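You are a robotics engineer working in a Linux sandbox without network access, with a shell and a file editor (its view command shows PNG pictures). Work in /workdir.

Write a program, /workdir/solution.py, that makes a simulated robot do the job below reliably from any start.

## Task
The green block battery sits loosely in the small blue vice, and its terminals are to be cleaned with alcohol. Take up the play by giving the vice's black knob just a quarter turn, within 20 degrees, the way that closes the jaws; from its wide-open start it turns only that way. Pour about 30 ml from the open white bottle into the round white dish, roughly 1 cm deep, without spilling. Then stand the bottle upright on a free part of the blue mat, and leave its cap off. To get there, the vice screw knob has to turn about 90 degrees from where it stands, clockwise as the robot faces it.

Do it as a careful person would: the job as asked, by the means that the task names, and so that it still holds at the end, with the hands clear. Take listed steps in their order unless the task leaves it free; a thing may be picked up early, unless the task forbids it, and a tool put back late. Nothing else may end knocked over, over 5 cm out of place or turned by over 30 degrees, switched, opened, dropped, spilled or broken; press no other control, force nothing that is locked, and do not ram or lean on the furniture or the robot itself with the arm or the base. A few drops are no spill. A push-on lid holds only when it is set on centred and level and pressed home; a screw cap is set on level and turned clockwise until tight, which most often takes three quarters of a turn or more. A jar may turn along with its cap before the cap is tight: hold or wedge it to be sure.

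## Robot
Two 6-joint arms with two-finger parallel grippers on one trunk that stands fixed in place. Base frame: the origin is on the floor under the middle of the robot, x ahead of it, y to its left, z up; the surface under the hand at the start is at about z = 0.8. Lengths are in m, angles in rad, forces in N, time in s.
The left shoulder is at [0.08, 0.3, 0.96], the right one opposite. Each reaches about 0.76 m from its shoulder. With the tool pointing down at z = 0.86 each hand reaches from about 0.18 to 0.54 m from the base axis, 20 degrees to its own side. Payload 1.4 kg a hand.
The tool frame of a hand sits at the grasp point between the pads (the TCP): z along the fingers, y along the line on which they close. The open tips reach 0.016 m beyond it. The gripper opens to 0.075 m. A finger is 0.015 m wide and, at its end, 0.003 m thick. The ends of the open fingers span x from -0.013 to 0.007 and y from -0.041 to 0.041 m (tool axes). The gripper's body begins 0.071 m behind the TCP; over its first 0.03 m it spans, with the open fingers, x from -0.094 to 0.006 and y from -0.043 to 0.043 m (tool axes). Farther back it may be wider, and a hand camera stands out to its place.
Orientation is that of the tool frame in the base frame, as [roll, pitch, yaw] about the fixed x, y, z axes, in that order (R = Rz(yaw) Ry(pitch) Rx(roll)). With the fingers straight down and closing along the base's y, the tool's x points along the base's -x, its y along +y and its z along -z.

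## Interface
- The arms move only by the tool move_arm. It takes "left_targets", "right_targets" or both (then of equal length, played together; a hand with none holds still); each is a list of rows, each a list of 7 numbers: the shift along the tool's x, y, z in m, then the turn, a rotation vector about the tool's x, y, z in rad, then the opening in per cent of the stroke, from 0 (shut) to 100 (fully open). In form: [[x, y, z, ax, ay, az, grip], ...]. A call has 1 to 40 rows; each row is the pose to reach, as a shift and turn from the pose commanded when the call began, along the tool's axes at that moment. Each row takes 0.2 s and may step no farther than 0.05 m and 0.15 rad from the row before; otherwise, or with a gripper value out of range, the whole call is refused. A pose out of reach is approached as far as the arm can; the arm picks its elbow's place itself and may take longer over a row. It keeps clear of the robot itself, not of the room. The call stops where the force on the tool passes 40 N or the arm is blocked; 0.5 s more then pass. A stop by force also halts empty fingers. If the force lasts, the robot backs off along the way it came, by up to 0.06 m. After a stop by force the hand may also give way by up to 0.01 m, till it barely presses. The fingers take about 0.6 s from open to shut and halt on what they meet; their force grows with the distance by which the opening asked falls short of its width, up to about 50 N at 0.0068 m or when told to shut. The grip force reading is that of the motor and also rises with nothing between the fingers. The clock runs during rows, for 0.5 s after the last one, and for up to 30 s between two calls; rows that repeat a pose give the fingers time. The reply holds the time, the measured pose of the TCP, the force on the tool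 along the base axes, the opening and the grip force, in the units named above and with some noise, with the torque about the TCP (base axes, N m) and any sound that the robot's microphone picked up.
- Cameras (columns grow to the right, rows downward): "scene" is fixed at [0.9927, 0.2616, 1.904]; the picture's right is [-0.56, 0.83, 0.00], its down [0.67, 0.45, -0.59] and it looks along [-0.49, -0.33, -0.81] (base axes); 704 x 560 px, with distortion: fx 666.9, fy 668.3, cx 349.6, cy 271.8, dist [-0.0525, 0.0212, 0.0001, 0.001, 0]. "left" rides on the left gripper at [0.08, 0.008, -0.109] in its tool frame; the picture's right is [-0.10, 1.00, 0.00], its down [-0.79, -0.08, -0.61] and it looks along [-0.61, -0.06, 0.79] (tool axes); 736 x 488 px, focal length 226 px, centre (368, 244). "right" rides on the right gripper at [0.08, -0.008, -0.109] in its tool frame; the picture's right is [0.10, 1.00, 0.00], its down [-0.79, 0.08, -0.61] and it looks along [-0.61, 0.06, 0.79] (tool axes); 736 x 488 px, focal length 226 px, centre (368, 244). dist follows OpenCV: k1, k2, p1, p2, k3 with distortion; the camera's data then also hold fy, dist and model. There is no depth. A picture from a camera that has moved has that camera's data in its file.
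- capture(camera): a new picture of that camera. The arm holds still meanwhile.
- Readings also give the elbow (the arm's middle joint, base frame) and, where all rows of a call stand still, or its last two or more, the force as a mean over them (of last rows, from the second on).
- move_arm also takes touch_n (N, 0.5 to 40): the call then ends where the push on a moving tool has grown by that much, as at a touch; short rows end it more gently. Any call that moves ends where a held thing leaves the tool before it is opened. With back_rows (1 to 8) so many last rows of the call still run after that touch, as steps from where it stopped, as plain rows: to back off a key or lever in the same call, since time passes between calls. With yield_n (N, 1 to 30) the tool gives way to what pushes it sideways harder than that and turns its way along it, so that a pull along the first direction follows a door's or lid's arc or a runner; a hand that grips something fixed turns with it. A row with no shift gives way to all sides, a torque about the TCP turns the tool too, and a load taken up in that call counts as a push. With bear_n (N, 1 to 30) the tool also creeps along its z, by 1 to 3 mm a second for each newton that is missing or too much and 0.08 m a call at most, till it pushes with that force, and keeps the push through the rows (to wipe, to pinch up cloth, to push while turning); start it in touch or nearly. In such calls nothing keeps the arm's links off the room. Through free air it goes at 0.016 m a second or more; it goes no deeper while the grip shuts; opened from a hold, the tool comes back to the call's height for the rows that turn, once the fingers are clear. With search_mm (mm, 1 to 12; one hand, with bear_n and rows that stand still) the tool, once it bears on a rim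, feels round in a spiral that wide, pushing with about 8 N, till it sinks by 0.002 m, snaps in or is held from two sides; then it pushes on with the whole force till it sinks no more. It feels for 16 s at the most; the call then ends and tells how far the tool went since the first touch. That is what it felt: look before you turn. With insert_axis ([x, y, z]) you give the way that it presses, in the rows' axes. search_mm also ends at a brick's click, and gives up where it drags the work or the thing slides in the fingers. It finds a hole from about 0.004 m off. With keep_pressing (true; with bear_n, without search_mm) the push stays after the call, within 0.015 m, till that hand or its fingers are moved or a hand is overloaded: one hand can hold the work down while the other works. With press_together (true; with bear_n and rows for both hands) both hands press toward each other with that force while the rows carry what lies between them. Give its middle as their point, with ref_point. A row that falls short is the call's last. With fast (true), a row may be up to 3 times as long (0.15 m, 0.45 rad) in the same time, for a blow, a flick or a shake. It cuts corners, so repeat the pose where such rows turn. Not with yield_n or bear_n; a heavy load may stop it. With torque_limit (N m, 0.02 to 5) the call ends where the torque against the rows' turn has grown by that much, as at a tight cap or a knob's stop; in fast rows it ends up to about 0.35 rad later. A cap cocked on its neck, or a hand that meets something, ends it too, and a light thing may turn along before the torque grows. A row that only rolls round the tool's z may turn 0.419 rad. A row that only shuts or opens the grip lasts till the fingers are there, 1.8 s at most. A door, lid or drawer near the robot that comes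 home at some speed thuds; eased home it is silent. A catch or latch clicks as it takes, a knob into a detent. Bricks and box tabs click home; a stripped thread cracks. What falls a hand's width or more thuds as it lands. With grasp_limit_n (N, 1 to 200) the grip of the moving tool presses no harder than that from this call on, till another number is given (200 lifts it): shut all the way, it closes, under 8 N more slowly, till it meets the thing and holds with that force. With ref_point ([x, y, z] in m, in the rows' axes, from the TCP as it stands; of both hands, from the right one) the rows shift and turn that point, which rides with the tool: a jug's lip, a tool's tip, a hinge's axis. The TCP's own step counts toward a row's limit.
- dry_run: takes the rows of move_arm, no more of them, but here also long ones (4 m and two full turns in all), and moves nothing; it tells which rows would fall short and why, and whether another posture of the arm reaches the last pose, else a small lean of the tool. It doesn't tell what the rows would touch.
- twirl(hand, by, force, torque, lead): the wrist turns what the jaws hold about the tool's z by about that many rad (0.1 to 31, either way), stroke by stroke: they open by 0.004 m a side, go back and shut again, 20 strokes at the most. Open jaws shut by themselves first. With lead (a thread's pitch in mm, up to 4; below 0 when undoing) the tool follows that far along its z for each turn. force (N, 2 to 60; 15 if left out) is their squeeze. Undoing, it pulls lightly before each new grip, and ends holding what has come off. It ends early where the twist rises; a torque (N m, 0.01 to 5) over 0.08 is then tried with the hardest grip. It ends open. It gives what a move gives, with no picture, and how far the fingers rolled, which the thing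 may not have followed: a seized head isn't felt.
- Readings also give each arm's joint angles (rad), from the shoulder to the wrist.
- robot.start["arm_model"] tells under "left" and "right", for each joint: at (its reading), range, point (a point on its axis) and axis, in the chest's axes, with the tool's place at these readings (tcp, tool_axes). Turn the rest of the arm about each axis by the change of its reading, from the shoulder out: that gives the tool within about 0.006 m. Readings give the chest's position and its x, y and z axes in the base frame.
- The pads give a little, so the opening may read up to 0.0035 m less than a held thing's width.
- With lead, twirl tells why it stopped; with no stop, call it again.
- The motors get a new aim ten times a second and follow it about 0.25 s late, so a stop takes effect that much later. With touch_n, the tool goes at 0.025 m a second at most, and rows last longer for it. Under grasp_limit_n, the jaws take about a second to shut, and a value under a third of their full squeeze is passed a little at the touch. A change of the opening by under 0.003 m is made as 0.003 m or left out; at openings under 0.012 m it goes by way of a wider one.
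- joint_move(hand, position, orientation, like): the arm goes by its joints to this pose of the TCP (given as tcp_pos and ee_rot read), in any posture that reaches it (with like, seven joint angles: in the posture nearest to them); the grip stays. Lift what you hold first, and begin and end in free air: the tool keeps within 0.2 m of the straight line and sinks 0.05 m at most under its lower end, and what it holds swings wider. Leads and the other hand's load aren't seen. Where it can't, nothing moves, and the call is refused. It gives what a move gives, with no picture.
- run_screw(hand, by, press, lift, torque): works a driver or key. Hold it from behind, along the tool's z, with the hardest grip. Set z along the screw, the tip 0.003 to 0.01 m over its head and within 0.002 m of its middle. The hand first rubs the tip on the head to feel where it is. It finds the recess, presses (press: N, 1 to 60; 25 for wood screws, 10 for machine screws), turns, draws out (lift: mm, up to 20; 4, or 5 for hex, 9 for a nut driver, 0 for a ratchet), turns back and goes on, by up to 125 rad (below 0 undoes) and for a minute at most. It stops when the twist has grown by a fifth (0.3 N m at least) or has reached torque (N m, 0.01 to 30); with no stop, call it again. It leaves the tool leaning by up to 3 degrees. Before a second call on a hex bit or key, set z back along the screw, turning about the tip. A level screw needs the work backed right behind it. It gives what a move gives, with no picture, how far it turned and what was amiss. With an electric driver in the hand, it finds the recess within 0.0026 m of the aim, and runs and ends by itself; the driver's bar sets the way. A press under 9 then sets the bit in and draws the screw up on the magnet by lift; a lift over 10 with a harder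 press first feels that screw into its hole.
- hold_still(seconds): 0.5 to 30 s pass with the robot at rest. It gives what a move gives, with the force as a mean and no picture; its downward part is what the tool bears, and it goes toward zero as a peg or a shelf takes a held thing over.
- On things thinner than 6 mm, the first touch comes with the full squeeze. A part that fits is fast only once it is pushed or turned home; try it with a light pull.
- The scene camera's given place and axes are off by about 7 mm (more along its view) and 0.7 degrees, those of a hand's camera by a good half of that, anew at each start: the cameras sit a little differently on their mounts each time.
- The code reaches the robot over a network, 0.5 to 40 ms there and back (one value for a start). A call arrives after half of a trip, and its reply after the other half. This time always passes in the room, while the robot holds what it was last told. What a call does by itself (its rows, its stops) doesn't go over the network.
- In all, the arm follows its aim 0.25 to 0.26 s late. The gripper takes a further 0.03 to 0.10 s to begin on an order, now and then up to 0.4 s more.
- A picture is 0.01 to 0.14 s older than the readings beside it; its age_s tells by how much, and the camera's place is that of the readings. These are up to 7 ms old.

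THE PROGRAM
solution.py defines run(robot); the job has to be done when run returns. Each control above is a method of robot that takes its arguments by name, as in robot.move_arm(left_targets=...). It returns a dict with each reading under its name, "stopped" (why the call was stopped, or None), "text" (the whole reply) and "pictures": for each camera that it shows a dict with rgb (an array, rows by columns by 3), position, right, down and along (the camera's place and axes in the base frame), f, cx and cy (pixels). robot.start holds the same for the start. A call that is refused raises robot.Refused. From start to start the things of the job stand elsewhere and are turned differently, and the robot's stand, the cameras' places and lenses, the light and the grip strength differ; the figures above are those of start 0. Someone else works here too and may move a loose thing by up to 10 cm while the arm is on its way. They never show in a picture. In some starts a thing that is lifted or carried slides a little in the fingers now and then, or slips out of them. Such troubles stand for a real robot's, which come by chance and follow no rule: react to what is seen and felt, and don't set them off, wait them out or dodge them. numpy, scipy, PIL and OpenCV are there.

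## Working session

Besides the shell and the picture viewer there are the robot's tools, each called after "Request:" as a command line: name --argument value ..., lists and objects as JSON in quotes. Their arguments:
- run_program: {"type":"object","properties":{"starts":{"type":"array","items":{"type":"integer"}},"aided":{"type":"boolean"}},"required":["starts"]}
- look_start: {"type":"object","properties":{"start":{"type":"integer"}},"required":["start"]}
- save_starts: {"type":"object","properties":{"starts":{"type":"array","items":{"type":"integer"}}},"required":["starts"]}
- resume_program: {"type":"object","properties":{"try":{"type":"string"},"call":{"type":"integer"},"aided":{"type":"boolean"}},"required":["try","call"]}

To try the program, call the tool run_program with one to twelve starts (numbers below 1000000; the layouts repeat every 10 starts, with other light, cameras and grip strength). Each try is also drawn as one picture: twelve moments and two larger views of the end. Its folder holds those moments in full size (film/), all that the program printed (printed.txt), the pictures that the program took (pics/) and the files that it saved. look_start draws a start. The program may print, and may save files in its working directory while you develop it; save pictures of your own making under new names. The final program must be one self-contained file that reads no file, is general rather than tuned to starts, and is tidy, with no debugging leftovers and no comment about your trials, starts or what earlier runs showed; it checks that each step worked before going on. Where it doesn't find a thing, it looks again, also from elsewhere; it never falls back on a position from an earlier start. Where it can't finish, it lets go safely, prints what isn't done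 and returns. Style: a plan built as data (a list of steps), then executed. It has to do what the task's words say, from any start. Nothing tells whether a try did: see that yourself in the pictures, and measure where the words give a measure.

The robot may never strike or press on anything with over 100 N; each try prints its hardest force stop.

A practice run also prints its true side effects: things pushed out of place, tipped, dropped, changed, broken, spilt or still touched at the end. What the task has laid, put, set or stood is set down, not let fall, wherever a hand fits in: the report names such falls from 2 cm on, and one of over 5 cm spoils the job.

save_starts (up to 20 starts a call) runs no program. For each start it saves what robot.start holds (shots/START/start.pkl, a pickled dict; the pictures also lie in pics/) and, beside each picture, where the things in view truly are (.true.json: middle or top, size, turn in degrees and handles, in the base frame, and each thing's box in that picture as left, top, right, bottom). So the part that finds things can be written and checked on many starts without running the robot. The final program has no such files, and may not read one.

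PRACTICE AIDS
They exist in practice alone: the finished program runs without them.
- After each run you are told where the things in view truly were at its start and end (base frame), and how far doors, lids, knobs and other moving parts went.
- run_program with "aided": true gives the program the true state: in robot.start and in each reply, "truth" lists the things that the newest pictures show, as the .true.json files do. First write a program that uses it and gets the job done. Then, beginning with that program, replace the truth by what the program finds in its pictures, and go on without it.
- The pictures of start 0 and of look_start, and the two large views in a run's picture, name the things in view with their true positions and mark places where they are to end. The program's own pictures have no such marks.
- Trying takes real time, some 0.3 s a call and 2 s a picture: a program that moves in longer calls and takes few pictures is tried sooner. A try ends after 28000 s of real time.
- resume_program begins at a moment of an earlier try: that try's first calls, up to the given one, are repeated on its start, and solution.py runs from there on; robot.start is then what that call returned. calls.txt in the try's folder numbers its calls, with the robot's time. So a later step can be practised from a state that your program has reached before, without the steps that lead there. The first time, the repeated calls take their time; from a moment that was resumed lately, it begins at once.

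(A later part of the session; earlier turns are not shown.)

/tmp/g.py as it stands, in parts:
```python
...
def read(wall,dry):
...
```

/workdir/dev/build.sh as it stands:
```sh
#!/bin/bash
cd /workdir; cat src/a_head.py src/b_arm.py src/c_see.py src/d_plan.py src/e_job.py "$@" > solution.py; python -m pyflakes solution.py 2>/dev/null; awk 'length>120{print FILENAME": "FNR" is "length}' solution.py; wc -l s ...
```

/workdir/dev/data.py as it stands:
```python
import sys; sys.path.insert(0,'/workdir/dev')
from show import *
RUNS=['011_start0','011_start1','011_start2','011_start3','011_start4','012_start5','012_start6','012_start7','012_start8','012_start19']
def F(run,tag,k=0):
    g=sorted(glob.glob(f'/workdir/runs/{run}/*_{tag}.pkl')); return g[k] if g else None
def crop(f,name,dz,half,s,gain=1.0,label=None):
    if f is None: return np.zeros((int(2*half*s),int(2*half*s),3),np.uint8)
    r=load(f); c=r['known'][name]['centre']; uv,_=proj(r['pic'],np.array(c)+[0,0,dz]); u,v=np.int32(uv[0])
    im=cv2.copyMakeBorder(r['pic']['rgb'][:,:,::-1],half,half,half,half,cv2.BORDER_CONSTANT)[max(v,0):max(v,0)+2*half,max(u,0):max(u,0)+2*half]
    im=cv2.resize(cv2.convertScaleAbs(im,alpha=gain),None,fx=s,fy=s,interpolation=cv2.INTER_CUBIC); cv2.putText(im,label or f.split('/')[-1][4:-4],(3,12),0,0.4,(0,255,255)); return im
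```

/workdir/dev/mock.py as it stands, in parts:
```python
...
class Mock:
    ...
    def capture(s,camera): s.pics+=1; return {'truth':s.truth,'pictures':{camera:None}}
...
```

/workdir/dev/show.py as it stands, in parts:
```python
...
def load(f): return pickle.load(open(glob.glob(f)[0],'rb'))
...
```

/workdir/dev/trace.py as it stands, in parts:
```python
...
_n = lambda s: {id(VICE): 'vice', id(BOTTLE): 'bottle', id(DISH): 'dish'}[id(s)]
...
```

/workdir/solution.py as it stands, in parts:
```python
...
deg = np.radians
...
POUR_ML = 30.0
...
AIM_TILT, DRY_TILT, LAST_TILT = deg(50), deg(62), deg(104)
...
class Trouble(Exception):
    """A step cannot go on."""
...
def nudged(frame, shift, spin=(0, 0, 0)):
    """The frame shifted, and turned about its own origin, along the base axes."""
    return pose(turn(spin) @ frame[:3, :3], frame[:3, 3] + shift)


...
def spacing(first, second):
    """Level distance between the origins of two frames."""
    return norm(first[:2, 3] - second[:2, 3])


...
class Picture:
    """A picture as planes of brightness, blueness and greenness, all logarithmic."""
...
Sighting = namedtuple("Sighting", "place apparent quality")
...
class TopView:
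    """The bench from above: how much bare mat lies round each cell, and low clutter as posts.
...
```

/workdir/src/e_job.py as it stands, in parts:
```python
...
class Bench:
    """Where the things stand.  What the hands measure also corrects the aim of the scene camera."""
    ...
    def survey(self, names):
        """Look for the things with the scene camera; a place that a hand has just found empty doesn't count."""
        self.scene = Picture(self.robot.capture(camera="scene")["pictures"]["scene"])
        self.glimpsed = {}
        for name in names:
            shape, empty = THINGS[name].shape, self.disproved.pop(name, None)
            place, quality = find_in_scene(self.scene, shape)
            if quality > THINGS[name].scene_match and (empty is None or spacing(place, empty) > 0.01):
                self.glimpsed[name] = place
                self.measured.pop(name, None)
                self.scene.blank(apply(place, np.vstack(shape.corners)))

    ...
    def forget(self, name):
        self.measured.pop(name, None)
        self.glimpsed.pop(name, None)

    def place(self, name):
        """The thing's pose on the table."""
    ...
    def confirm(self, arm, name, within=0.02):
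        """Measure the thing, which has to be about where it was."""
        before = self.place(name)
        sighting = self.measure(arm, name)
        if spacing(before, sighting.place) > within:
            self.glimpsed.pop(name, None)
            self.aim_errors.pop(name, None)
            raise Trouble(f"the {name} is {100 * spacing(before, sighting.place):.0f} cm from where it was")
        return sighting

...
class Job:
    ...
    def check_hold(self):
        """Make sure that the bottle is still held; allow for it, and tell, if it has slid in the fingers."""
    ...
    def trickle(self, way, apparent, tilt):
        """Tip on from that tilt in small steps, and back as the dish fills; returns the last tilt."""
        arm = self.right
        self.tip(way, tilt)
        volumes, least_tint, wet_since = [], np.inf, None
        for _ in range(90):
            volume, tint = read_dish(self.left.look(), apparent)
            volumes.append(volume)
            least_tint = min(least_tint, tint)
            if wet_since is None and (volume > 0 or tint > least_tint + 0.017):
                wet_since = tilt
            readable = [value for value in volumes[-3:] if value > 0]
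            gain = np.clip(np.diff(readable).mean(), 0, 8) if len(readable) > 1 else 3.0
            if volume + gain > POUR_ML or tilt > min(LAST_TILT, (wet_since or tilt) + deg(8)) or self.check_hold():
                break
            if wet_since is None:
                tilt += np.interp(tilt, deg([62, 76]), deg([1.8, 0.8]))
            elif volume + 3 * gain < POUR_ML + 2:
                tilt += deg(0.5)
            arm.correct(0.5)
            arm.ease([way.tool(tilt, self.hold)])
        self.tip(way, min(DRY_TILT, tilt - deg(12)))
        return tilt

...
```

```bash
cd /workdir; for s in 26 27 28 29 30 34; do echo "== $s"; cat runs/021_start$s/printed.txt; grep -E "read_dish" runs/021_start$s/log.txt | tail -14 | awk '{printf "%s/%s ", $4,$8} END{print ""}'; grep "down goal" runs/021_start$s/log.txt | tail -9 | head -4; done; ls runs/021_start26
```

```text
== 26
The knob is turned by 89 degrees.
The dish holds about 28 ml.
The bottle stands on the mat.
The job is done.
24.4/84.4 24.4/84.4 25.3/85.2 25.3/85.5 26.1/86.4 25.3/87.0 25.3/87.3 25.3/88.3 25.3/88.6 25.3/89.0 33.3/89.5 28.5/62.9 28.5/62.9 28.5/62.9 
 180.9   down goal -9.4 pose [ 2.5  1.4 -3.7] [0.3 0.1 0.1] F [1.4, 0.0, 2.1] herr -9.4 
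 181.6   down goal -14.4 pose [ 2.9  2.6 -8. ] [ 0.4 -0.1  0. ] F [0.8, -0.9, 1.2] herr -9.4 
 182.3   down goal -19.4 pose [ 4.   3.2 -8.1] [ 0.7 -0.7  0.1] F [1.3, 0.8, 1.9] herr -9.4 
 183.0   down goal -24.4 pose [ 5.2  3.9 -8.3] [ 0.9 -1.2  0. ] F [-0.7, -0.6, 3.4] herr -9.4 
== 27
The knob is turned by 90 degrees.
The dish holds about 26 ml.
The bottle stands on the mat.
The job is done.
0.0/83.4 0.0/84.2 0.0/85.0 0.0/85.5 0.0/86.1 8.4/86.8 13.2/87.4 15.6/88.1 17.2/88.5 24.4/88.8 26.1/88.8 26.9/63.0 26.1/63.0 26.1/63.0 
 174.4   down goal -5.0 pose [ 0.2  0.5 -3.9] [-0.1  0.1  0.1] F [1.4, 0.2, 0.8] herr -5.0 
 175.1   down goal -10.0 pose [ 1.3  1.1 -4. ] [ 0.1 -0.3  0.1] F [0.9, -0.4, 1.2] herr -5.0 
 175.8   down goal -15.0 pose [ 2.6  1.5 -4.2] [ 0.4 -0.8  0.1] F [-7.3, -3.1, 2.2] herr -5.0 
 176.5   down goal -20.0 pose [ 4.   2.1 -4.4] [ 0.6 -1.4  0. ] F [-1.0, -1.1, 3.7] herr -5.0 
== 28
The knob is turned by 90 degrees.
The bottle has slid in the fingers by 4 mm at its mouth.
The bottle has slid in the fingers by 4 mm at its mouth.
The dish holds about 28 ml.
The bottle stands on the mat.
The job is done.
8.4/87.8 9.2/88.6 11.6/89.1 17.2/89.3 22.0/90.1 25.3/90.1 26.9/90.1 26.1/90.1 25.3/90.6 26.1/90.9 28.5/91.6 28.5/62.9 28.5/62.9 28.5/62.9 
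 185.4   down goal -3.3 pose [-0.5  0.4 -4. ] [-0.2  0.2 -0. ] F [-1.0, -1.9, 2.0] herr -8.3 
 186.1   down goal -8.3 pose [ 0.5  1.  -4. ] [ 0.  -0.3 -0.1] F [-2.7, -1.8, 2.8] herr -8.3 
 186.8   down goal -13.3 pose [ 2.   2.3 -4.3] [ 0.3 -0.8  0. ] F [-7.2, -3.8, 4.0] herr -8.3 
 187.5   down goal -18.3 pose [ 3.3  2.1 -4.2] [ 0.6 -1.3 -0.1] F [-5.3, -3.8, 3.5] herr -8.3 
== 29
The knob is turned by 90 degrees.
The bottle has slid in the fingers by 6 mm at its mouth.
The dish holds about 26 ml.
The bottle stands on the mat.
The job is done.
26.1/80.4 26.1/80.4 25.3/81.3 26.1/81.6 25.3/82.3 26.1/82.7 26.1/83.5 26.1/83.8 26.1/84.0 26.1/84.8 26.1/85.3 26.1/62.5 26.1/62.5 25.3/62.5 
 200.9   down goal 11.0 pose [ 0.8  2.3 16.6] [ 0.   0.1 -0. ] F [0.6, -0.3, 1.0] herr 6.0 
 201.6   down goal 6.0 pose [-0.1  1.9 10.3] [ 0.   0.1 -0. ] F [-3.9, -2.9, 0.7] herr 6.0 
 202.3   down goal 1.0 pose [ 2.   2.4 10.2] [ 0.3 -0.4 -0. ] F [-0.6, -0.5, 2.4] herr 6.0 
 203.0   down goal -4.0 pose [2.8 3.  9.9] [ 0.5 -0.8 -0. ] F [-2.0, -0.3, 2.6] herr 6.0 
== 30
The knob is turned by 90 degrees.
The dish holds about 30 ml.
The bottle stands on the mat.
The job is done.
0.0/81.6 0.0/82.3 0.0/83.3 10.0/83.6 15.6/84.1 16.4/84.6 18.8/84.9 18.8/84.9 26.1/86.0 26.1/86.1 31.7/86.1 30.1/62.1 30.1/62.1 30.1/62.1 
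 169.0   down goal 2.5 pose [0.  1.8 5.1] [ 0.  -0.2 -0.1] F [0.9, -0.7, 3.3] herr 7.5 
 169.7   down goal -2.5 pose [1.5 2.3 5. ] [ 0.3 -0.7 -0.1] F [-0.3, 0.1, 2.8] herr 7.5 
 170.4   down goal -7.5 pose [2.7 2.4 4.9] [ 0.3 -1.3 -0.3] F [-2.4, -2.3, 3.5] herr 7.5 
 171.1   down goal -12.5 pose [4.5 1.6 4.6] [ 0.4 -1.9 -0.6] F [-2.7, -2.6, 4.8] herr 7.5 
== 34
The knob is turned by 90 degrees.
The dish holds about 28 ml.
The bottle stands on the mat.
The job is done.
0.0/87.1 0.0/88.0 0.0/88.7 0.0/89.7 0.0/90.6 14.0/91.1 21.2/91.7 22.0/91.6 22.0/91.6 26.1/91.8 29.3/91.8 28.5/62.4 28.5/62.4 28.5/62.4 
 183.4   down goal 4.4 pose [0.7 0.8 8.3] [0.1 0.  0.1] F [0.1, 0.0, 1.6] herr 4.4 
 184.1   down goal -0.6 pose [1.2 1.6 5.7] [ 0.2 -0.2  0. ] F [-4.4, -3.3, 3.4] herr 4.4 
 184.8   down goal -5.6 pose [2.2 2.1 5.5] [ 0.4 -0.8  0. ] F [-3.6, -2.1, 3.5] herr 4.4 
 185.6   down goal -10.6 pose [3.7 2.9 5.5] [ 0.7 -1.3  0. ] F [0.0, -0.5, 3.3] herr 4.4 
calls.txt
film
film.png
log.txt
pics
printed.txt
solution.py
```

```bash
cd /workdir; for s in 26 29; do echo "== $s"; grep -E "read_dish|find_held|find_mouth" runs/021_start$s/log.txt | tail -75 | cut -c1-110; done
```

```text
== 26
 119.3 find_held q 0.55 mouth [ 1.1 -0.8  0.3] rot [0.1 0.9 0.1] w 0.0488 0.05s
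 120.1 read_dish ml 0.0 tint -2 tilt 73.4 0.01s
 120.1 find_held q 0.55 mouth [ 1.4 -0.3  0.3] rot [0.1 1.  0.1] w 0.0488 0.04s
 121.0 read_dish ml 0.0 tint -5 tilt 74.3 0.01s
 121.0 find_held q 0.56 mouth [ 0.9 -0.4  0.4] rot [-0.   0.9  0.1] w 0.0488 0.05s
 121.8 read_dish ml 0.0 tint -5 tilt 75.0 0.01s
 121.8 find_held q 0.54 mouth [ 1.  -0.3  0.2] rot [0.1 1.  0.1] w 0.0488 0.04s
 122.6 read_dish ml 0.0 tint -6 tilt 76.0 0.01s
 122.6 find_held q 0.55 mouth [ 0.7 -0.5  0.3] rot [0.1 0.7 0.1] w 0.0488 0.05s
 123.4 read_dish ml 0.0 tint -8 tilt 77.0 0.01s
 123.4 find_held q 0.55 mouth [ 1.  -0.8 -0.2] rot [0.1 0.9 0.1] w 0.0488 0.04s
 124.3 read_dish ml 0.0 tint -8 tilt 77.4 0.01s
 124.3 find_held q 0.55 mouth [ 1.  -0.5 -0.1] rot [0.1 1.  0.1] w 0.0488 0.05s
 125.1 read_dish ml 0.0 tint -9 tilt 78.3 0.01s
 125.1 find_held q 0.53 mouth [ 1.1 -0.6  0.3] rot [0.2 1.  0.1] w 0.0488 0.05s
 125.9 read_dish ml 0.0 tint -6 tilt 79.3 0.01s
 125.9 find_held q 0.52 mouth [ 1.4 -0.6 -0.1] rot [0.  1.1 0.1] w 0.0485 0.05s
 126.7 read_dish ml 0.0 tint -8 tilt 80.1 0.01s
 126.7 find_held q 0.54 mouth [ 0.8 -0.6  0.1] rot [0.1 0.9 0.1] w 0.0485 0.05s
 127.6 read_dish ml 0.0 tint -11 tilt 80.9 0.01s
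 127.6 find_held q 0.52 mouth [ 0.6 -0.3  0. ] rot [0.  0.8 0.1] w 0.0485 0.05s
 128.4 read_dish ml 0.0 tint -8 tilt 81.6 0.01s
 128.4 find_held q 0.52 mouth [ 1.  -0.3  0.5] rot [0.  1.  0.1] w 0.0485 0.05s
 129.2 read_dish ml 0.0 tint -8 tilt 82.3 0.01s
 129.2 find_held q 0.54 mouth [ 1.2 -0.5  0. ] rot [0.1 1.  0.1] w 0.0485 0.04s
 130.1 read_dish ml 0.0 tint -9 tilt 83.2 0.01s
 130.1 find_held q 0.54 mouth [ 0.7 -0.4  0.2] rot [-0.   0.9  0.1] w 0.0485 0.05s
 130.9 read_dish ml 0.0 tint -12 tilt 84.0 0.01s
 130.9 find_held q 0.52 mouth [ 0.8 -0.3  0.2] rot [0.  0.8 0.1] w 0.0485 0.05s
 131.7 read_dish ml 0.0 tint -13 tilt 84.8 0.01s
 131.7 find_held q 0.55 mouth [ 0.7 -0.5  0.4] rot [-0.   0.8  0.1] w 0.0485 0.05s
 132.6 read_dish ml 0.0 tint 3 tilt 85.7 0.01s
 132.6 find_held q 0.53 mouth [ 0.9 -0.6  0.2] rot [0.  0.9 0.1] w 0.0485 0.04s
 133.4 read_dish ml 0.0 tint 13 tilt 86.4 0.01s
 133.4 find_held q 0.51 mouth [ 0.9 -0.4  0.2] rot [-0.   0.6  0.1] w 0.0485 0.05s
 134.2 read_dish ml 8.4 tint 34 tilt 87.0 0.01s
 134.2 find_held q 0.53 mouth [ 0.6 -0.6  0.2] rot [0.1 0.5 0.1] w 0.0485 0.04s
 135.0 read_dish ml 10.0 tint 40 tilt 87.5 0.01s
 135.0 find_held q 0.52 mouth [ 0.6 -0.6  0.2] rot [-0.   0.6  0.2] w 0.0485 0.04s
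 135.8 read_dish ml 13.2 tint 48 tilt 87.9 0.01s
 135.8 find_held q 0.51 mouth [ 0.4 -0.7 -0.1] rot [-0.1  0.5  0.1] w 0.0485 0.04s
 136.6 read_dish ml 17.2 tint 53 tilt 88.6 0.01s
 136.6 find_held q 0.51 mouth [ 0.9 -0.4  0.5] rot [0.  0.7 0.1] w 0.0485 0.05s
 137.5 read_dish ml 23.6 tint 54 tilt 89.0 0.01s
 137.5 find_held q 0.52 mouth [ 0.8 -0.2  0. ] rot [0.1 0.6 0.1] w 0.0485 0.05s
 138.3 read_dish ml 27.7 tint 55 tilt 89.0 0.01s
 141.1 read_dish ml 25.3 tint 63 tilt 62.9 0.01s
 141.8 read_dish ml 24.4 tint 63 tilt 62.9 0.01s
 142.6 read_dish ml 24.4 tint 60 tilt 62.9 0.01s
 144.8 read_dish ml 24.4 tint 58 tilt 84.4 0.01s
 144.8 find_held q 0.50 mouth [ 0.8 -0.4  0.2] rot [-0.1  0.9  0.1] w 0.0485 0.05s
 145.6 read_dish ml 24.4 tint 55 tilt 84.4 0.01s
 145.6 find_held q 0.54 mouth [ 0.6 -0.3  0.3] rot [-0.1  0.8  0.1] w 0.0485 0.05s
 146.4 read_dish ml 25.3 tint 58 tilt 85.2 0.01s
 146.4 find_held q 0.53 mouth [ 0.5 -0.7  0.4] rot [-0.   0.7  0.1] w 0.0485 0.05s
 147.3 read_dish ml 25.3 tint 55 tilt 85.5 0.01s
 147.3 find_held q 0.50 mouth [ 0.9 -0.3  0.2] rot [-0.   0.9  0.1] w 0.0485 0.05s
 148.1 read_dish ml 26.1 tint 57 tilt 86.4 0.01s
 148.1 find_held q 0.47 mouth [ 0.6 -0.2  0.2] rot [-0.1  0.7  0.1] w 0.0485 0.05s
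 148.9 read_dish ml 25.3 tint 56 tilt 87.0 0.01s
 148.9 find_held q 0.52 mouth [ 0.5 -0.3  0.2] rot [-0.1  0.5  0.1] w 0.0485 0.05s
 149.8 read_dish ml 25.3 tint 59 tilt 87.3 0.01s
 149.8 find_held q 0.49 mouth [ 0.6 -0.1  0.2] rot [-0.1  0.7  0.1] w 0.0485 0.05s
 150.6 read_dish ml 25.3 tint 57 tilt 88.3 0.01s
 150.6 find_held q 0.52 mouth [ 0.8 -0.4  0.2] rot [-0.   0.6  0.1] w 0.0485 0.04s
 151.4 read_dish ml 25.3 tint 55 tilt 88.6 0.01s
 151.4 find_held q 0.54 mouth [ 0.8 -0.5  0.2] rot [-0.   0.7  0.1] w 0.0485 0.05s
 152.3 read_dish ml 25.3 tint 60 tilt 89.0 0.01s
 152.3 find_held q 0.48 mouth [ 0.7 -0.4 -0.3] rot [-0.1  0.7  0.1] w 0.0485 0.05s
 153.1 read_dish ml 33.3 tint 57 tilt 89.5 0.01s
 156.0 read_dish ml 28.5 tint 62 tilt 62.9 0.01s
 156.8 read_dish ml 28.5 tint 63 tilt 62.9 0.01s
 157.5 read_dish ml 28.5 tint 61 tilt 62.9 0.01s
 173.3 find_held q 0.52 mouth [1.  0.3 0.1] rot [-0.2  0.7  0.1] w 0.0485 0.05s
 175.6 find_held q 0.49 mouth [ 1.1  0.2 -0.4] rot [-0.   1.1  0.1] w 0.0485 0.05s
== 29
 136.0 read_dish ml 10.8 tint 20 tilt 84.1 0.01s
 136.0 find_held q 0.40 mouth [-0.7 -0.1 -0.2] rot [-0.  -0.2  0.2] w 0.0478 0.04s
 136.9 read_dish ml 15.6 tint 23 tilt 85.3 0.01s
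 136.9 find_held q 0.42 mouth [-0.7  0.1 -0.1] rot [ 0.1 -0.1  0.2] w 0.0478 0.04s
 137.7 read_dish ml 18.8 tint 31 tilt 85.2 0.01s
 137.7 find_held q 0.42 mouth [-1.   0.2 -0.3] rot [ 0.  -0.2  0.1] w 0.0478 0.05s
 138.7 read_dish ml 25.3 tint 34 tilt 86.0 0.01s
 141.4 read_dish ml 25.3 tint 43 tilt 62.7 0.01s
 142.2 read_dish ml 24.4 tint 43 tilt 62.7 0.01s
 142.9 read_dish ml 24.4 tint 41 tilt 62.7 0.01s
 144.2 read_dish ml 24.4 tint 37 tilt 80.4 0.01s
 144.2 find_held q 0.43 mouth [-0.3  0.2 -0.1] rot [0.  0.2 0.1] w 0.0478 0.05s
 145.1 read_dish ml 24.4 tint 39 tilt 81.2 0.01s
 145.1 find_held q 0.40 mouth [-0.6 -0.2  0.1] rot [-0.  -0.   0.2] w 0.0478 0.05s
 145.9 read_dish ml 25.3 tint 36 tilt 81.9 0.01s
 145.9 find_held q 0.40 mouth [-0.7  0.  -0.1] rot [ 0.1 -0.1  0.2] w 0.0478 0.05s
 146.8 read_dish ml 25.3 tint 35 tilt 82.8 0.01s
 146.8 find_held q 0.40 mouth [-0.9 -0.1 -0.1] rot [ 0.1 -0.2  0.2] w 0.0478 0.05s
 147.6 read_dish ml 25.3 tint 34 tilt 82.8 0.01s
 147.6 find_held q 0.41 mouth [-0.4 -0.2 -0.1] rot [0.  0.  0.2] w 0.0478 0.05s
 148.4 read_dish ml 25.3 tint 35 tilt 83.7 0.01s
 148.4 find_held q 0.40 mouth [-1.3  0.   0.1] rot [-0.  -0.2  0.2] w 0.0478 0.05s
 149.2 read_dish ml 25.3 tint 33 tilt 84.5 0.01s
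 149.2 find_held q 0.38 mouth [-1.4  0.1 -0.3] rot [ 0.1 -0.3  0.2] w 0.0478 0.05s
 150.1 read_dish ml 30.1 tint 39 tilt 85.0 0.01s
 152.8 read_dish ml 25.3 tint 43 tilt 62.5 0.01s
 153.6 read_dish ml 25.3 tint 41 tilt 62.5 0.01s
 154.3 read_dish ml 25.3 tint 42 tilt 62.5 0.01s
 155.7 read_dish ml 25.3 tint 38 tilt 79.7 0.01s
 155.7 find_held q 0.41 mouth [-6.2 -0.4 -1.4] rot [ 0.4 -5.   0.2] w 0.0478 0.05s
 157.6 read_dish ml 25.3 tint 39 tilt 62.8 0.01s
 158.4 read_dish ml 25.3 tint 37 tilt 62.8 0.01s
 159.1 read_dish ml 25.3 tint 40 tilt 62.8 0.01s
 160.3 read_dish ml 25.3 tint 37 tilt 75.6 0.01s
 160.3 find_held q 0.41 mouth [-1.7 -0.4  0.3] rot [ 0.2 -0.9  0.1] w 0.0478 0.05s
 161.1 read_dish ml 25.3 tint 34 tilt 76.2 0.01s
 161.1 find_held q 0.38 mouth [-2.3 -0.   0.1] rot [ 0.1 -1.3  0.1] w 0.0478 0.05s
 161.9 read_dish ml 25.3 tint 35 tilt 77.0 0.01s
 161.9 find_held q 0.38 mouth [-2.3 -0.3  0.2] rot [-0.  -1.2  0.2] w 0.0478 0.05s
 162.8 read_dish ml 25.3 tint 35 tilt 77.5 0.01s
 162.8 find_held q 0.42 mouth [-1.  -0.4  0.2] rot [ 0.1 -0.8  0.2] w 0.0478 0.05s
 163.6 read_dish ml 25.3 tint 33 tilt 78.2 0.01s
 163.6 find_held q 0.40 mouth [-2.2 -0.2 -0. ] rot [ 0.  -1.2  0.1] w 0.0478 0.05s
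 164.5 read_dish ml 25.3 tint 33 tilt 78.9 0.01s
 164.5 find_held q 0.40 mouth [-2.2 -0.2  0.2] rot [ 0.1 -1.2  0.1] w 0.0478 0.05s
 165.3 read_dish ml 25.3 tint 33 tilt 79.2 0.01s
 165.3 find_held q 0.41 mouth [-2.   0.1 -0.1] rot [ 0.1 -1.1  0.1] w 0.0478 0.05s
 166.2 read_dish ml 25.3 tint 36 tilt 79.6 0.01s
 166.2 find_held q 0.40 mouth [-2.4 -0.1  0. ] rot [ 0.1 -1.2  0.2] w 0.0478 0.05s
 167.0 read_dish ml 26.1 tint 31 tilt 80.4 0.01s
 167.0 find_held q 0.39 mouth [-2.1 -0.2 -0.2] rot [ 0.1 -1.2  0.2] w 0.0478 0.05s
 167.8 read_dish ml 26.1 tint 32 tilt 80.4 0.01s
 167.8 find_held q 0.42 mouth [-1.4 -0.2  0.3] rot [ 0.2 -1.   0.1] w 0.0478 0.05s
 168.7 read_dish ml 25.3 tint 36 tilt 81.3 0.01s
 168.7 find_held q 0.40 mouth [-1.9 -0.4  0.2] rot [ 0.  -1.2  0.2] w 0.0478 0.05s
 169.5 read_dish ml 26.1 tint 35 tilt 81.6 0.01s
 169.5 find_held q 0.40 mouth [-2.3 -0.1  0.2] rot [ 0.1 -1.3  0.1] w 0.0478 0.05s
 170.3 read_dish ml 25.3 tint 33 tilt 82.3 0.01s
 170.3 find_held q 0.40 mouth [-2.5  0.3 -0.1] rot [ 0.1 -1.3  0.1] w 0.0478 0.05s
 171.1 read_dish ml 26.1 tint 35 tilt 82.7 0.01s
 171.1 find_held q 0.39 mouth [-2.2  0.1  0.1] rot [ 0.1 -1.3  0.1] w 0.0478 0.05s
 172.0 read_dish ml 26.1 tint 33 tilt 83.5 0.01s
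 172.0 find_held q 0.40 mouth [-2.5 -0.1 -0.1] rot [ 0.1 -1.4  0.2] w 0.0478 0.05s
 172.8 read_dish ml 26.1 tint 34 tilt 83.8 0.01s
 172.8 find_held q 0.39 mouth [-2.3 -0.3  0.2] rot [ 0.  -1.2  0.2] w 0.0478 0.05s
 173.6 read_dish ml 26.1 tint 34 tilt 84.0 0.01s
 173.6 find_held q 0.39 mouth [-2.5 -0.2 -0.3] rot [ 0.  -1.3  0.2] w 0.0478 0.05s
 174.4 read_dish ml 26.1 tint 38 tilt 84.8 0.01s
 174.4 find_held q 0.38 mouth [-2.3 -0.1 -0.2] rot [ 0.  -1.3  0.2] w 0.0478 0.05s
 175.3 read_dish ml 26.1 tint 35 tilt 85.3 0.01s
 178.2 read_dish ml 26.1 tint 39 tilt 62.5 0.01s
 178.9 read_dish ml 26.1 tint 37 tilt 62.5 0.01s
 179.7 read_dish ml 25.3 tint 37 tilt 62.5 0.01s
 193.4 find_held q 0.44 mouth [-2.8 -0.1  0.5] rot [ 0.3 -1.9 -0. ] w 0.0478 0.05s
 196.1 find_held q 0.47 mouth [-3.  -0.1  0.5] rot [ 0.2 -2.   0. ] w 0.0478 0.04s
```

```bash
cd /workdir; cat dev/lib.py; cat dev/t_gauge.py; ls runs/021_start29/pics | tail -120 | head -100 | tr '\n' ' '; cat shots/0/*scene*.true.json 2>/dev/null | head -80; ls shots shots/0 shots/0/pics
```

```text
import sys; sys.path.insert(0,'/workdir/dev')
from data import *
import time,json
np.set_printoptions(precision=4,suppress=True,linewidth=200)
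import os
for _f in ('a_head','b_arm','c_see','d_plan','e_job'): exec(open(f'/workdir/src/{_f}.py').read())
def show_fit(data,picture,shape,frame,s=3,half=100,gain=1.0,text=''):
    pts,pix,nor,st=traced(picture,shape,frame)
    im=cv2.resize(cv2.convertScaleAbs(data['rgb'][:,:,::-1],alpha=gain),None,fx=s,fy=s,interpolation=cv2.INTER_CUBIC)
    m=cv2.resize(np.uint8(np.isnan(picture.planes[:,:,0])),None,fx=s,fy=s,interpolation=cv2.INTER_NEAREST)>0
    im[m]=im[m]*0.7+np.array([0,0,40])
    for p,k in zip(pix,st):
        cv2.circle(im,tuple(np.int32(((p+.5)*s-.5)*8)),8,(0,0,255) if np.linalg.norm(k)>0.1 else (0,255,255),-1,cv2.LINE_AA,3)
    u,v=np.int32((pix.min(0)+pix.max(0))/2*s); h=int(half*s); u=int(np.clip(u,0,im.shape[1])); v=int(np.clip(v,0,im.shape[0]))
    im=cv2.copyMakeBorder(im,h,h,h,h,cv2.BORDER_CONSTANT)[v:v+2*h,u:u+2*h].copy(); cv2.putText(im,text,(3,14),0,0.45,(0,255,255)); return im
_m={}
def mount(run,side):
    if (run,side) not in _m:
        st=pickle.load(open(f'/workdir/runs/{run}/start.pickle','rb'))
        T=pose(Rotation.from_euler('xyz',st[side+'_ee_rot']).as_matrix(),st[side+'_tcp_pos'])
        _m[run,side]=mount_error(st['pictures'][side],T,st[side+'_grip_width'])
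    return _m[run,side]
def hp(run,tag,k=0):
    r=load(F(run,tag,k)); side=tag.split('_')[-1]
    return r,hand_picture(r['pic'],r[side],r[side[0]+'w'],mount(run,side))

def hand_picture(data,tool,opening,mount):
    picture=Picture(data,tool); picture.frame[:3,3]+=tool[:3,:3]@mount
    for body in hand_bodies(opening): picture.blank(apply(tool,body))
    return picture

_cit={}
def cam_in_tool(side):
    if side not in _cit:
        st=pickle.load(open('/workdir/runs/011_start0/start.pickle','rb')); d=st['pictures'][side]
        T=pose(Rotation.from_euler('xyz',st[side+'_ee_rot']).as_matrix(),st[side+'_tcp_pos'])
        _cit[side]=inverse(T)@pose(Rotation.from_matrix(np.column_stack([d['right'],d['down'],d['along']])).as_matrix(),d['position'])
    return _cit[side]
def saved(run,n,side):
    d=json.load(open(f'/workdir/runs/{run}/pics/{n:03d}_{side}.json')); d['rgb']=cv2.imread(f'/workdir/runs/{run}/pics/{n:03d}_{side}.png')[:,:,::-1].copy()
    if side=='scene': return d,None
    C=pose(Rotation.from_matrix(np.column_stack([d['right'],d['down'],d['along']])).as_matrix(),d['position'])
    return d,C@inverse(cam_in_tool(side))
def saved_hand(run,n,side,opening):
    d0,T0=saved(run,0,side); m=mount_error(d0,T0,0.075)
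    d,T=saved(run,n,side); return d,hand_picture(d,T,opening,m),m
import sys; sys.path.insert(0,'/workdir/dev')
from lib import *
import re,warnings
warnings.simplefilter('ignore')
zs=np.arange(-0.008,0.0301,0.00025); az=deg(np.arange(-60,61,1.5))
if not os.path.exists('/tmp/walls2.pkl'):
  out={}
  for run in RUNS:
    files=sorted(glob.glob(f'runs/{run}/*_left.pkl')); files=[f for f in files if re.search(r'_(empty|t\d|hold|back|after)',f)]
    r,p=hp(run,'empty_left'); g=standing(r['known']['solvent dish']['centre']); f,q,seen,v=find_from_hand(p,DISH,g,0.025); rows=[]
    for fn in files:
        r=load(fn); p=hand_picture(r['pic'],r['left'],0.0,mount(run,'left'))
        eye=apply(np.linalg.inv(seen),p.eye); a0=azimuth_of(-eye)
        W=np.array([[DISH_BORE*level(a0+a)+Z*z for a in az] for z in zs])
        rows.append((fn.split('_')[-2],p.sample(p.project(apply(seen,W))),r['t']))
    out[run]=rows
  pickle.dump(out,open('/tmp/walls2.pkl','wb'))
out=pickle.load(open('/tmp/walls2.pkl','rb'))
def read(wall,dry):
    ch=wall-dry; t=np.where(np.abs(ch[...,0])<0.45,ch[...,1],np.nan)
    lo,hi=np.nanpercentile(t,[20,80],axis=1,keepdims=True)
    prof=np.nanmean(np.clip(t,lo,hi),1)
    k=np.r_[-np.ones(10),0,np.ones(10)]/10
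    st=np.convolve(np.nan_to_num(prof),k,'same'); ok=(zs>0.004)&(zs<0.0265)
    i=np.argmax(np.where(ok,st,-1))
    tint=prof[(zs>-0.004)&(zs<0.004)].mean()-prof[(zs>0.02)&(zs<0.027)].mean()
    return zs[i],st[i],tint,np.isnan(t).mean()
for run,rows in out.items():
    dry=np.mean([r[1] for r in rows[1:4]],0); print(run)
    R=[read(r[1],dry) for r in rows]
    print('   ',' '.join(f'{r[0][:5]:>5}' for r in rows))
    print('  z',' '.join(f'{x[0]*1000:5.1f}' for x in R))
    print('  s',' '.join(f'{x[1]*1000:5.0f}' for x in R))
    print('  t',' '.join(f'{x[2]*1000:5.0f}' for x in R))
    print('  n',' '.join(f'{x[3]*100:5.0f}' for x in R))
224_right.json 224_right.png 226_left.json 226_left.png 227_right.json 227_right.png 229_left.json 229_left.png 230_right.json 230_right.png 232_left.json 232_left.png 233_right.json 233_right.png 235_left.json 235_left.png 240_left.json 240_left.png 242_left.json 242_left.png 244_left.json 244_left.png 246_left.json 246_left.png 247_right.json 247_right.png 250_left.json 250_left.png 252_left.json 252_left.png 254_left.json 254_left.png 257_left.json 257_left.png 258_right.json 258_right.png 260_left.json 260_left.png 261_right.json 261_right.png 263_left.json 263_left.png 264_right.json 264_right.png 266_left.json 266_left.png 267_right.json 267_right.png 269_left.json 269_left.png 270_right.json 270_right.png 272_left.json 272_left.png 273_right.json 273_right.png 275_left.json 275_left.png 276_right.json 276_right.png 278_left.json 278_left.png 279_right.json 279_right.png 281_left.json 281_left.png 282_right.json 282_right.png 284_left.json 284_left.png 285_right.json 285_right.png 287_left.json 287_left.png 288_right.json 288_right.png 291_left.json 291_left.png 292_right.json 292_right.png 294_left.json 294_left.png 295_right.json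 295_right.png 297_left.json 297_left.png 298_right.json 298_right.png 300_left.json 300_left.png 301_right.json 301_right.png 303_left.json 303_left.png 304_right.json 304_right.png 306_left.json 306_left.png 307_right.json 307_right.png shots:
0
1
10
11
12
13
14
15
16
17
18
19
2
3
4
5
6
7
8
9

shots/0:
pics
start.pkl

shots/0/pics:
000_left.json
000_left.png
000_left.true.json
000_right.json
000_right.png
000_right.true.json
000_scene.json
000_scene.png
000_scene.true.json
```

```bash
cd /workdir; cat > dev/t_stop.py <<'E'
import glob,re
for f in sorted(glob.glob('runs/*/log.txt')):
    rows=[(float(m[1]),float(m[2]),float(m[3]),float(m[4])) for m in re.finditer(r'([\d.]+) read_dish ml ([\d.-]+) tint (-?\d+) tilt ([\d.]+)',open(f).read())]
    if not rows: continue
    out=[];i=1
    while i<len(rows):
        if rows[i][3]<rows[i-1][3]-8:
            seq=rows[max(0,i-7):i]
            out.append(' '.join(f'{r[1]:4.1f}@{r[3]:.1f}' for r in seq)+'  => '+' '.join(f'{r[1]:.1f}' for r in rows[i:i+3]))
        i+=1
    for o in out: print(f[5:-8].ljust(12),o)
E
python dev/t_stop.py
```

```text
013_start20   0.0@85.0  0.0@85.5 13.2@85.9 12.4@86.4 18.0@86.5 18.8@87.8 30.1@87.8  => 26.9 26.9 26.9
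013_start21   0.0@78.8  0.0@79.3  0.0@79.7  0.0@80.6  0.0@81.7  0.0@82.6  0.0@83.1  => 0.0 0.0 0.0
013_start21  18.8@88.4 21.2@88.3 24.4@88.7 25.3@88.9 26.9@89.5 27.7@89.6 30.1@90.3  => 31.7 31.7 31.7
018_start22   0.0@85.0  0.0@85.6  0.0@86.7 10.0@86.9 14.8@87.1 18.8@87.8 25.3@87.8  => 23.6 23.6 24.4
018_start22  24.4@84.6 24.4@85.3 24.4@85.6 24.4@86.5 24.4@86.7 24.4@87.6 30.1@87.8  => 26.1 26.1 26.1
018_start23   0.0@84.4  0.0@85.9 13.2@86.4 16.4@87.2 14.8@88.4 22.0@88.1 25.3@87.6  => 30.1 29.3 30.1
018_start24   0.0@92.6 14.8@93.4 18.0@93.4 18.8@93.4 19.6@94.1 25.3@94.5 27.7@94.5  => 27.7 27.7 27.7
018_start25  21.2@83.3 18.8@83.3 20.4@83.5 23.6@84.3 25.3@84.6 27.7@84.5 28.5@84.5  => 28.5 29.3 28.5
019_start24   8.4@92.2 12.4@92.6 17.2@93.1 19.6@93.6 21.2@93.9 25.3@94.6 31.7@94.6  => 28.5 28.5 28.5
020_start17   8.4@82.9 15.6@83.5 21.2@83.5 20.4@83.5 19.6@84.1 22.0@84.6 28.5@85.1  => 26.1 26.1 26.1
020_start24  18.0@93.4 22.8@93.7 24.4@93.8 26.9@93.8 27.7@94.0 27.7@94.0 30.9@94.2  => 30.1 30.1 30.1
021_start26   0.0@86.4  8.4@87.0 10.0@87.5 13.2@87.9 17.2@88.6 23.6@89.0 27.7@89.0  => 25.3 24.4 24.4
021_start26  26.1@86.4 25.3@87.0 25.3@87.3 25.3@88.3 25.3@88.6 25.3@89.0 33.3@89.5  => 28.5 28.5 28.5
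021_start27   0.0@86.1  8.4@86.8 13.2@87.4 15.6@88.1 17.2@88.5 24.4@88.8 26.1@88.8  => 26.9 26.1 26.1
021_start28   0.0@83.1  0.0@84.3  0.0@84.6  0.0@85.7  0.0@86.4  0.0@87.2  8.4@88.2  => 8.4 8.4 8.4
021_start28  22.0@90.1 25.3@90.1 26.9@90.1 26.1@90.1 25.3@90.6 26.1@90.9 28.5@91.6  => 28.5 28.5 28.5
021_start29   0.0@82.5  0.0@83.3  0.0@83.5 10.8@84.1 15.6@85.3 18.8@85.2 25.3@86.0  => 25.3 24.4 24.4
021_start29  24.4@81.2 25.3@81.9 25.3@82.8 25.3@82.8 25.3@83.7 25.3@84.5 30.1@85.0  => 25.3 25.3 25.3
021_start29  25.3@83.7 25.3@84.5 30.1@85.0 25.3@62.5 25.3@62.5 25.3@62.5 25.3@79.7  => 25.3 25.3 25.3
021_start29  25.3@82.3 26.1@82.7 26.1@83.5 26.1@83.8 26.1@84.0 26.1@84.8 26.1@85.3  => 26.1 26.1 25.3
021_start30  15.6@84.1 16.4@84.6 18.8@84.9 18.8@84.9 26.1@86.0 26.1@86.1 31.7@86.1  => 30.1 30.1 30.1
021_start34   0.0@90.6 14.0@91.1 21.2@91.7 22.0@91.6 22.0@91.6 26.1@91.8 29.3@91.8  => 28.5 28.5 28.5
```

```bash
cd /workdir; cp -r src /tmp/src_021; python - <<'E'
p='src/e_job.py'; s=open(p).read()
def rep(a,b):
    global s
    assert s.count(a)==1,a
    s=s.replace(a,b)
rep('''        """Look for the things with the scene camera; a place that a hand has just found empty doesn't count."""
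        self.scene = Picture(self.robot.capture(camera="scene")["pictures"]["scene"])
        self.glimpsed = {}
''','''        """Look for the things with the scene camera.

        A place that a hand has just found empty doesn't count; what was measured of a thing is dropped if it has moved.
        """
        self.scene = Picture(self.robot.capture(camera="scene")["pictures"]["scene"])
''')
rep('''                self.glimpsed[name] = place
                self.measured.pop(name, None)
''','''                if name not in self.glimpsed or spacing(place, self.glimpsed[name]) > 0.008:
                    self.forget(name)
                    self.aim_errors.pop(name, None)
                self.glimpsed[name] = place
''')
rep('''            self.glimpsed.pop(name, None)
            self.aim_errors.pop(name, None)
            raise Trouble(f"the {name} is {100''','''            raise Trouble(f"the {name} is {100''')
rep('''        volumes, least_tint, wet_since = [], np.inf, None
''','''        volumes, least_tint, flowing_since = [], np.inf, None
''')
rep('''            if wet_since is None and (volume > 0 or tint > least_tint + 0.017):
                wet_since = tilt
''','''            if flowing_since is None and (volume > volumes[0] + 2.5 or tint > least_tint + 0.017):
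                flowing_since = tilt
''')
rep('''            if volume + gain > POUR_ML or tilt > min(LAST_TILT, (wet_since or tilt) + deg(8)) or self.check_hold():
                break
            if wet_since is None:
                tilt += np.interp(tilt, deg([62, 76]), deg([1.8, 0.8]))
''','''            far_enough = tilt > min(LAST_TILT, (flowing_since or tilt) + deg(8))
            if volume + gain / 3 > POUR_ML or far_enough or self.check_hold():
                break
            if flowing_since is None:
                tilt += np.interp(tilt, deg([62, 76]), deg([1.8, 0.5 if volume else 0.8]))
''')
open(p,'w').write(s)
E
cat > dev/fault.py <<'E'


# development: false beliefs, to exercise the recovery code
def _shift(frame, d): return nudged(frame, [d[0], d[1], 0])
_survey, _measure, _calls = Bench.survey, Bench.measure, Counter()
def _survey2(self, names):
    _calls['survey'] += 1
    real = globals()['find_in_scene']
    def fake(picture, shape):
        place, q = real(picture, shape); n = _n(shape)
        if _calls['survey'] == 1 and n in FIRST_OFF: return _shift(place, FIRST_OFF[n]), q
        if n in BLIND: return place, 0.0
        return place, q
    globals()['find_in_scene'] = fake
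    try: _survey(self, names)
    finally: globals()['find_in_scene'] = real
Bench.survey = _survey2
def _measure2(self, arm, name):
    _calls[name] += 1
    if _calls[name] <= STALE.get(name, 0):
        self.measured[name] = self.place(name)
        return Sighting(self.place(name), self.place(name), 1.0)
    return _measure(self, arm, name)
Bench.measure = _measure2
_read = read_dish
def read_dish(picture, dish):
    r = _read(picture, dish)
    if r[0] > 12 and _calls['abort'] < ABORT_POUR:
        _calls['abort'] += 1
        raise Trouble('injected')
    return r
_spots = TopView.spots
def _spots2(self):
    _calls['spots'] += 1
    return [] if _calls['spots'] <= NO_SPOTS else _spots(self)
TopView.spots = _spots2
FIRST_OFF, BLIND, STALE, ABORT_POUR, NO_SPOTS = {}, (), {}, 0, 0
E
echo "FIRST_OFF = {'vice': (0.02, 0.04), 'bottle': (0.03, -0.08), 'dish': (0.06, 0.05)}; ABORT_POUR = 1" > /tmp/mode.py
dev/build.sh dev/trace.py dev/fault.py /tmp/mode.py | tail -1; python -c "import ast;ast.parse(open('solution.py').read())"; awk 'length>120{print FILENAME": "FNR" is "length}' src/*
python - <<'E'
import json
for s in range(10):
    t=json.load(open(f'/workdir/shots/{s}/pics/000_scene.true.json'))
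    t=t if isinstance(t,list) else t.get('things',t)
    print(s,[(x['name'][:8],[round(v,2) for v in (x.get('centre') or x.get('top') or [0,0])[:2]]) for x in t if any(k in x['name'] for k in('vice','bottle','dish','mat'))])
E
```

```text
1380 solution.py
0 [('vice scr', [0.44, 0.15]), ('alcohol ', [0.4, -0.18]), ('solvent ', [0.53, -0.14]), ('blue ben', [0.78, -0.33]), ('vice jaw', [0.51, 0.15]), ('small vi', [0.51, 0.15])]
1 [('vice scr', [0.44, 0.25]), ('alcohol ', [0.44, -0.05]), ('solvent ', [0.38, 0.11]), ('blue ben', [0.78, -0.23]), ('vice jaw', [0.51, 0.25]), ('small vi', [0.51, 0.25])]
2 [('vice scr', [0.44, 0.2]), ('alcohol ', [0.42, -0.2]), ('solvent ', [0.4, 0.08]), ('blue ben', [0.78, -0.28]), ('vice jaw', [0.51, 0.2]), ('small vi', [0.51, 0.2])]
3 [('vice scr', [0.39, 0.25]), ('alcohol ', [0.4, 0.01]), ('solvent ', [0.48, 0.13]), ('blue ben', [0.72, -0.23]), ('vice jaw', [0.46, 0.25]), ('small vi', [0.46, 0.25])]
4 [('vice scr', [0.49, 0.25]), ('alcohol ', [0.58, -0.04]), ('solvent ', [0.45, 0.08]), ('blue ben', [0.82, -0.23]), ('vice jaw', [0.56, 0.25]), ('small vi', [0.56, 0.25])]
5 [('vice scr', [0.44, 0.2]), ('alcohol ', [0.49, -0.15]), ('solvent ', [0.46, 0.08]), ('blue ben', [0.78, -0.28]), ('vice jaw', [0.51, 0.2]), ('small vi', [0.51, 0.2])]
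6 [('vice scr', [0.44, 0.2]), ('alcohol ', [0.42, -0.07]), ('solvent ', [0.44, 0.07]), ('blue ben', [0.78, -0.28]), ('vice jaw', [0.51, 0.2]), ('small vi', [0.51, 0.2])]
7 [('vice scr', [0.49, 0.25]), ('alcohol ', [0.41, -0.0]), ('solvent ', [0.52, 0.05]), ('blue ben', [0.82, -0.23]), ('vice jaw', [0.56, 0.25]), ('small vi', [0.56, 0.25])]
8 [('vice scr', [0.44, 0.25]), ('alcohol ', [0.39, -0.12]), ('solvent ', [0.44, 0.07]), ('blue ben', [0.78, -0.23]), ('vice jaw', [0.51, 0.25]), ('small vi', [0.51, 0.25])]
9 [('vice scr', [0.44, 0.2]), ('alcohol ', [0.38, -0.16]), ('solvent ', [0.47, 0.06]), ('blue ben', [0.78, -0.28]), ('vice jaw', [0.51, 0.2]), ('small vi', [0.51, 0.2])]
```

Request:
run_program --starts '[0,5]' --aided true

```text
start 0: the program ran to its end; ended at 339 s after 458 calls; force stops 0; side effects: none; picture: runs/022_start0/film.png
truly, at the start (base frame, m): vice screw knob middle [0.439, 0.15, 0.828], turned to -0.0 degrees (shut 0.0, open 2340.0); alcohol bottle middle [0.401, -0.18, 0.866], turned 140.0 degrees; solvent dish middle [0.534, -0.135, 0.815], turned 117.0 degrees; blue bench mat middle [0.775, -0.33, 0.801], turned -90.0 degrees; lid middle [0.55, -0.25, 0.808], turned -90.0 degrees; vice jaw middle [0.505, 0.15, 0.833], slid to 0.0 (shut 0.0, open 0.026); small vice middle [0.51, 0.15, 0.826], turned -90.0 degrees; block battery middle [0.528, 0.152, 0.834], turned 107.0 degrees; curved tweezers middle [0.623, -0.266, 0.803], turned -90.0 degrees; tweezers leaf middle [0.623, -0.266, 0.807], turned to 5.0 degrees (shut 5.0, open 0.0); thin heat-shrink sleeve middle [0.638, -0.352, 0.803], turned -70.0 degrees; wide heat-shrink sleeve middle [0.634, -0.422, 0.805], turned -80.0 degrees; wide heat-shrink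 sleeve middle [0.618, -0.46, 0.805], turned -25.0 degrees; processor chip middle [0.7, -0.342, 0.811], turned -90.0 degrees; solid-core audio wire middle [0.681, -0.472, 0.803], turned -90.0 degrees; bus buffer chip middle [0.729, -0.28, 0.811], turned -90.0 degrees
truly, at the end (base frame, m): vice screw knob middle [0.439, 0.152, 0.828], turned to 92.1 degrees (shut 0.0, open 2340.0); alcohol bottle middle [0.655, -0.078, 0.868], turned 71.0 degrees; solvent dish middle [0.534, -0.135, 0.815], turned 117.0 degrees; blue bench mat middle [0.775, -0.33, 0.801], turned -90.0 degrees; wide heat-shrink sleeve middle [0.618, -0.46, 0.805], turned -25.0 degrees
truly, parts that move: vice screw knob turns from 0 (shut) to 2340 (open) degrees: -0 at the start, -0 to 92.1 on the way, 92.1 at the end; vice jaw slides from 0 (shut) to 26 (open) mm: 0 at the start, 0 to 1 on the way, 1 at the end; tweezers leaf turns from 5 (shut) to 0 (open) degrees: 5 at the start, 5 to 5 on the way, 5 at the end; phase trimmer wheel turns from -130 (shut) to 130 (open) degrees: -0 at the start, -0 to -0 on the way, -0 at the end; upright blue capacitor turns from 0 (shut) to 68 (open) degrees: -0 at the start, -0 to -0 on the way, -0 at the end; hue trimmer wheel turns from -130 (shut) to 130 (open) degrees: -0 at the start, -0 to -0 on the way, -0 at the end; board power switch slides from 0 (shut) to 6 (open) mm: 0 at the start, 0 to 0 on the way, 0 at the end; reset button slides from 0 (shut) to 2 (open) mm: -0 at the start, -0 to -0 on the way, -0 at the end
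The knob is turned by 90 degrees.
Could not pour into the dish: the dish is 4 cm from where it was.
Could not pour into the dish: injected.
The bottle has slid in the fingers by 3 mm at its mouth.
The bottle has slid in the fingers by 3 mm at its mouth.
The dish holds about 30 ml.
The bottle stands on the mat.
The job is done.

start 5: the program ran to its end; ended at 318 s after 406 calls; force stops 0; side effects: none; picture: runs/022_start5/film.png
truly, at the start (base frame, m): vice screw knob middle [0.439, 0.2, 0.828], turned to -0.0 degrees (shut 0.0, open 2340.0); alcohol bottle middle [0.491, -0.148, 0.866], turned -167.0 degrees; solvent dish middle [0.461, 0.083, 0.815], turned -29.0 degrees; blue bench mat middle [0.775, -0.28, 0.801], turned -90.0 degrees; vice jaw middle [0.505, 0.2, 0.833], slid to 0.0 (shut 0.0, open 0.026); small vice middle [0.51, 0.2, 0.826], turned -90.0 degrees; block battery middle [0.528, 0.202, 0.834], turned 107.0 degrees; lid middle [0.55, -0.2, 0.808], turned -90.0 degrees; curved tweezers middle [0.623, -0.216, 0.803], turned -90.0 degrees; tweezers leaf middle [0.623, -0.216, 0.807], turned to 5.0 degrees (shut 5.0, open 0.0); thin heat-shrink sleeve middle [0.638, -0.302, 0.803], turned -70.0 degrees; wide heat-shrink sleeve middle [0.618, -0.41, 0.805], turned -25.0 degrees; wide heat-shrink sleeve middle [0.634, -0.372, 0.805], turned -80.0 degrees; processor chip middle [0.7, -0.292, 0.811], turned -90.0 degrees; solid-core audio wire middle [0.681, -0.422, 0.803], turned -90.0 degrees; bus buffer chip middle [0.729, -0.23, 0.811], turned -90.0 degrees
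truly, at the end (base frame, m): vice screw knob middle [0.439, 0.201, 0.828], turned to 91.2 degrees (shut 0.0, open 2340.0); alcohol bottle middle [0.66, -0.024, 0.868], turned -169.0 degrees; solvent dish middle [0.461, 0.083, 0.815], turned -29.0 degrees; blue bench mat middle [0.775, -0.28, 0.801], turned -90.0 degrees
truly, parts that move: vice screw knob turns from 0 (shut) to 2340 (open) degrees: -0 at the start, -0 to 91.2 on the way, 91.2 at the end; vice jaw slides from 0 (shut) to 26 (open) mm: 0 at the start, 0 to 1 on the way, 1 at the end; tweezers leaf turns from 5 (shut) to 0 (open) degrees: 5 at the start, 5 to 5 on the way, 5 at the end; reset button slides from 0 (shut) to 2 (open) mm: -0 at the start, -0 to -0 on the way, -0 at the end; phase trimmer wheel turns from -130 (shut) to 130 (open) degrees: -0 at the start, -0 to -0 on the way, -0 at the end; upright blue capacitor turns from 0 (shut) to 68 (open) degrees: -0 at the start, -0 to -0 on the way, -0 at the end; hue trimmer wheel turns from -130 (shut) to 130 (open) degrees: -0 at the start, -0 to -0 on the way, -0 at the end; board power switch slides from 0 (shut) to 6 (open) mm: 0 at the start, 0 to 0 on the way, 0 at the end
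The knob is turned by 90 degrees.
The bottle has slid in the fingers by 4 mm at its mouth.
Could not pour into the dish: the dish is 4 cm from where it was.
Could not pour into the dish: injected.
The dish holds about 32 ml.
The bottle has slid in the fingers by 7 mm at its mouth.
The bottle has slid in the fingers by 8 mm at its mouth.
The bottle stands on the mat.
The job is done.
```

```bash
cd /workdir; echo "FIRST_OFF = {'vice': (-0.04, 0.04), 'bottle': (0.0, -0.07)}; STALE = {'vice': 2, 'bottle': 3}; BLIND = ('dish',); NO_SPOTS = 1" > /tmp/mode.py
dev/build.sh dev/trace.py dev/fault.py /tmp/mode.py | tail -1
```

```text
1380 solution.py
```

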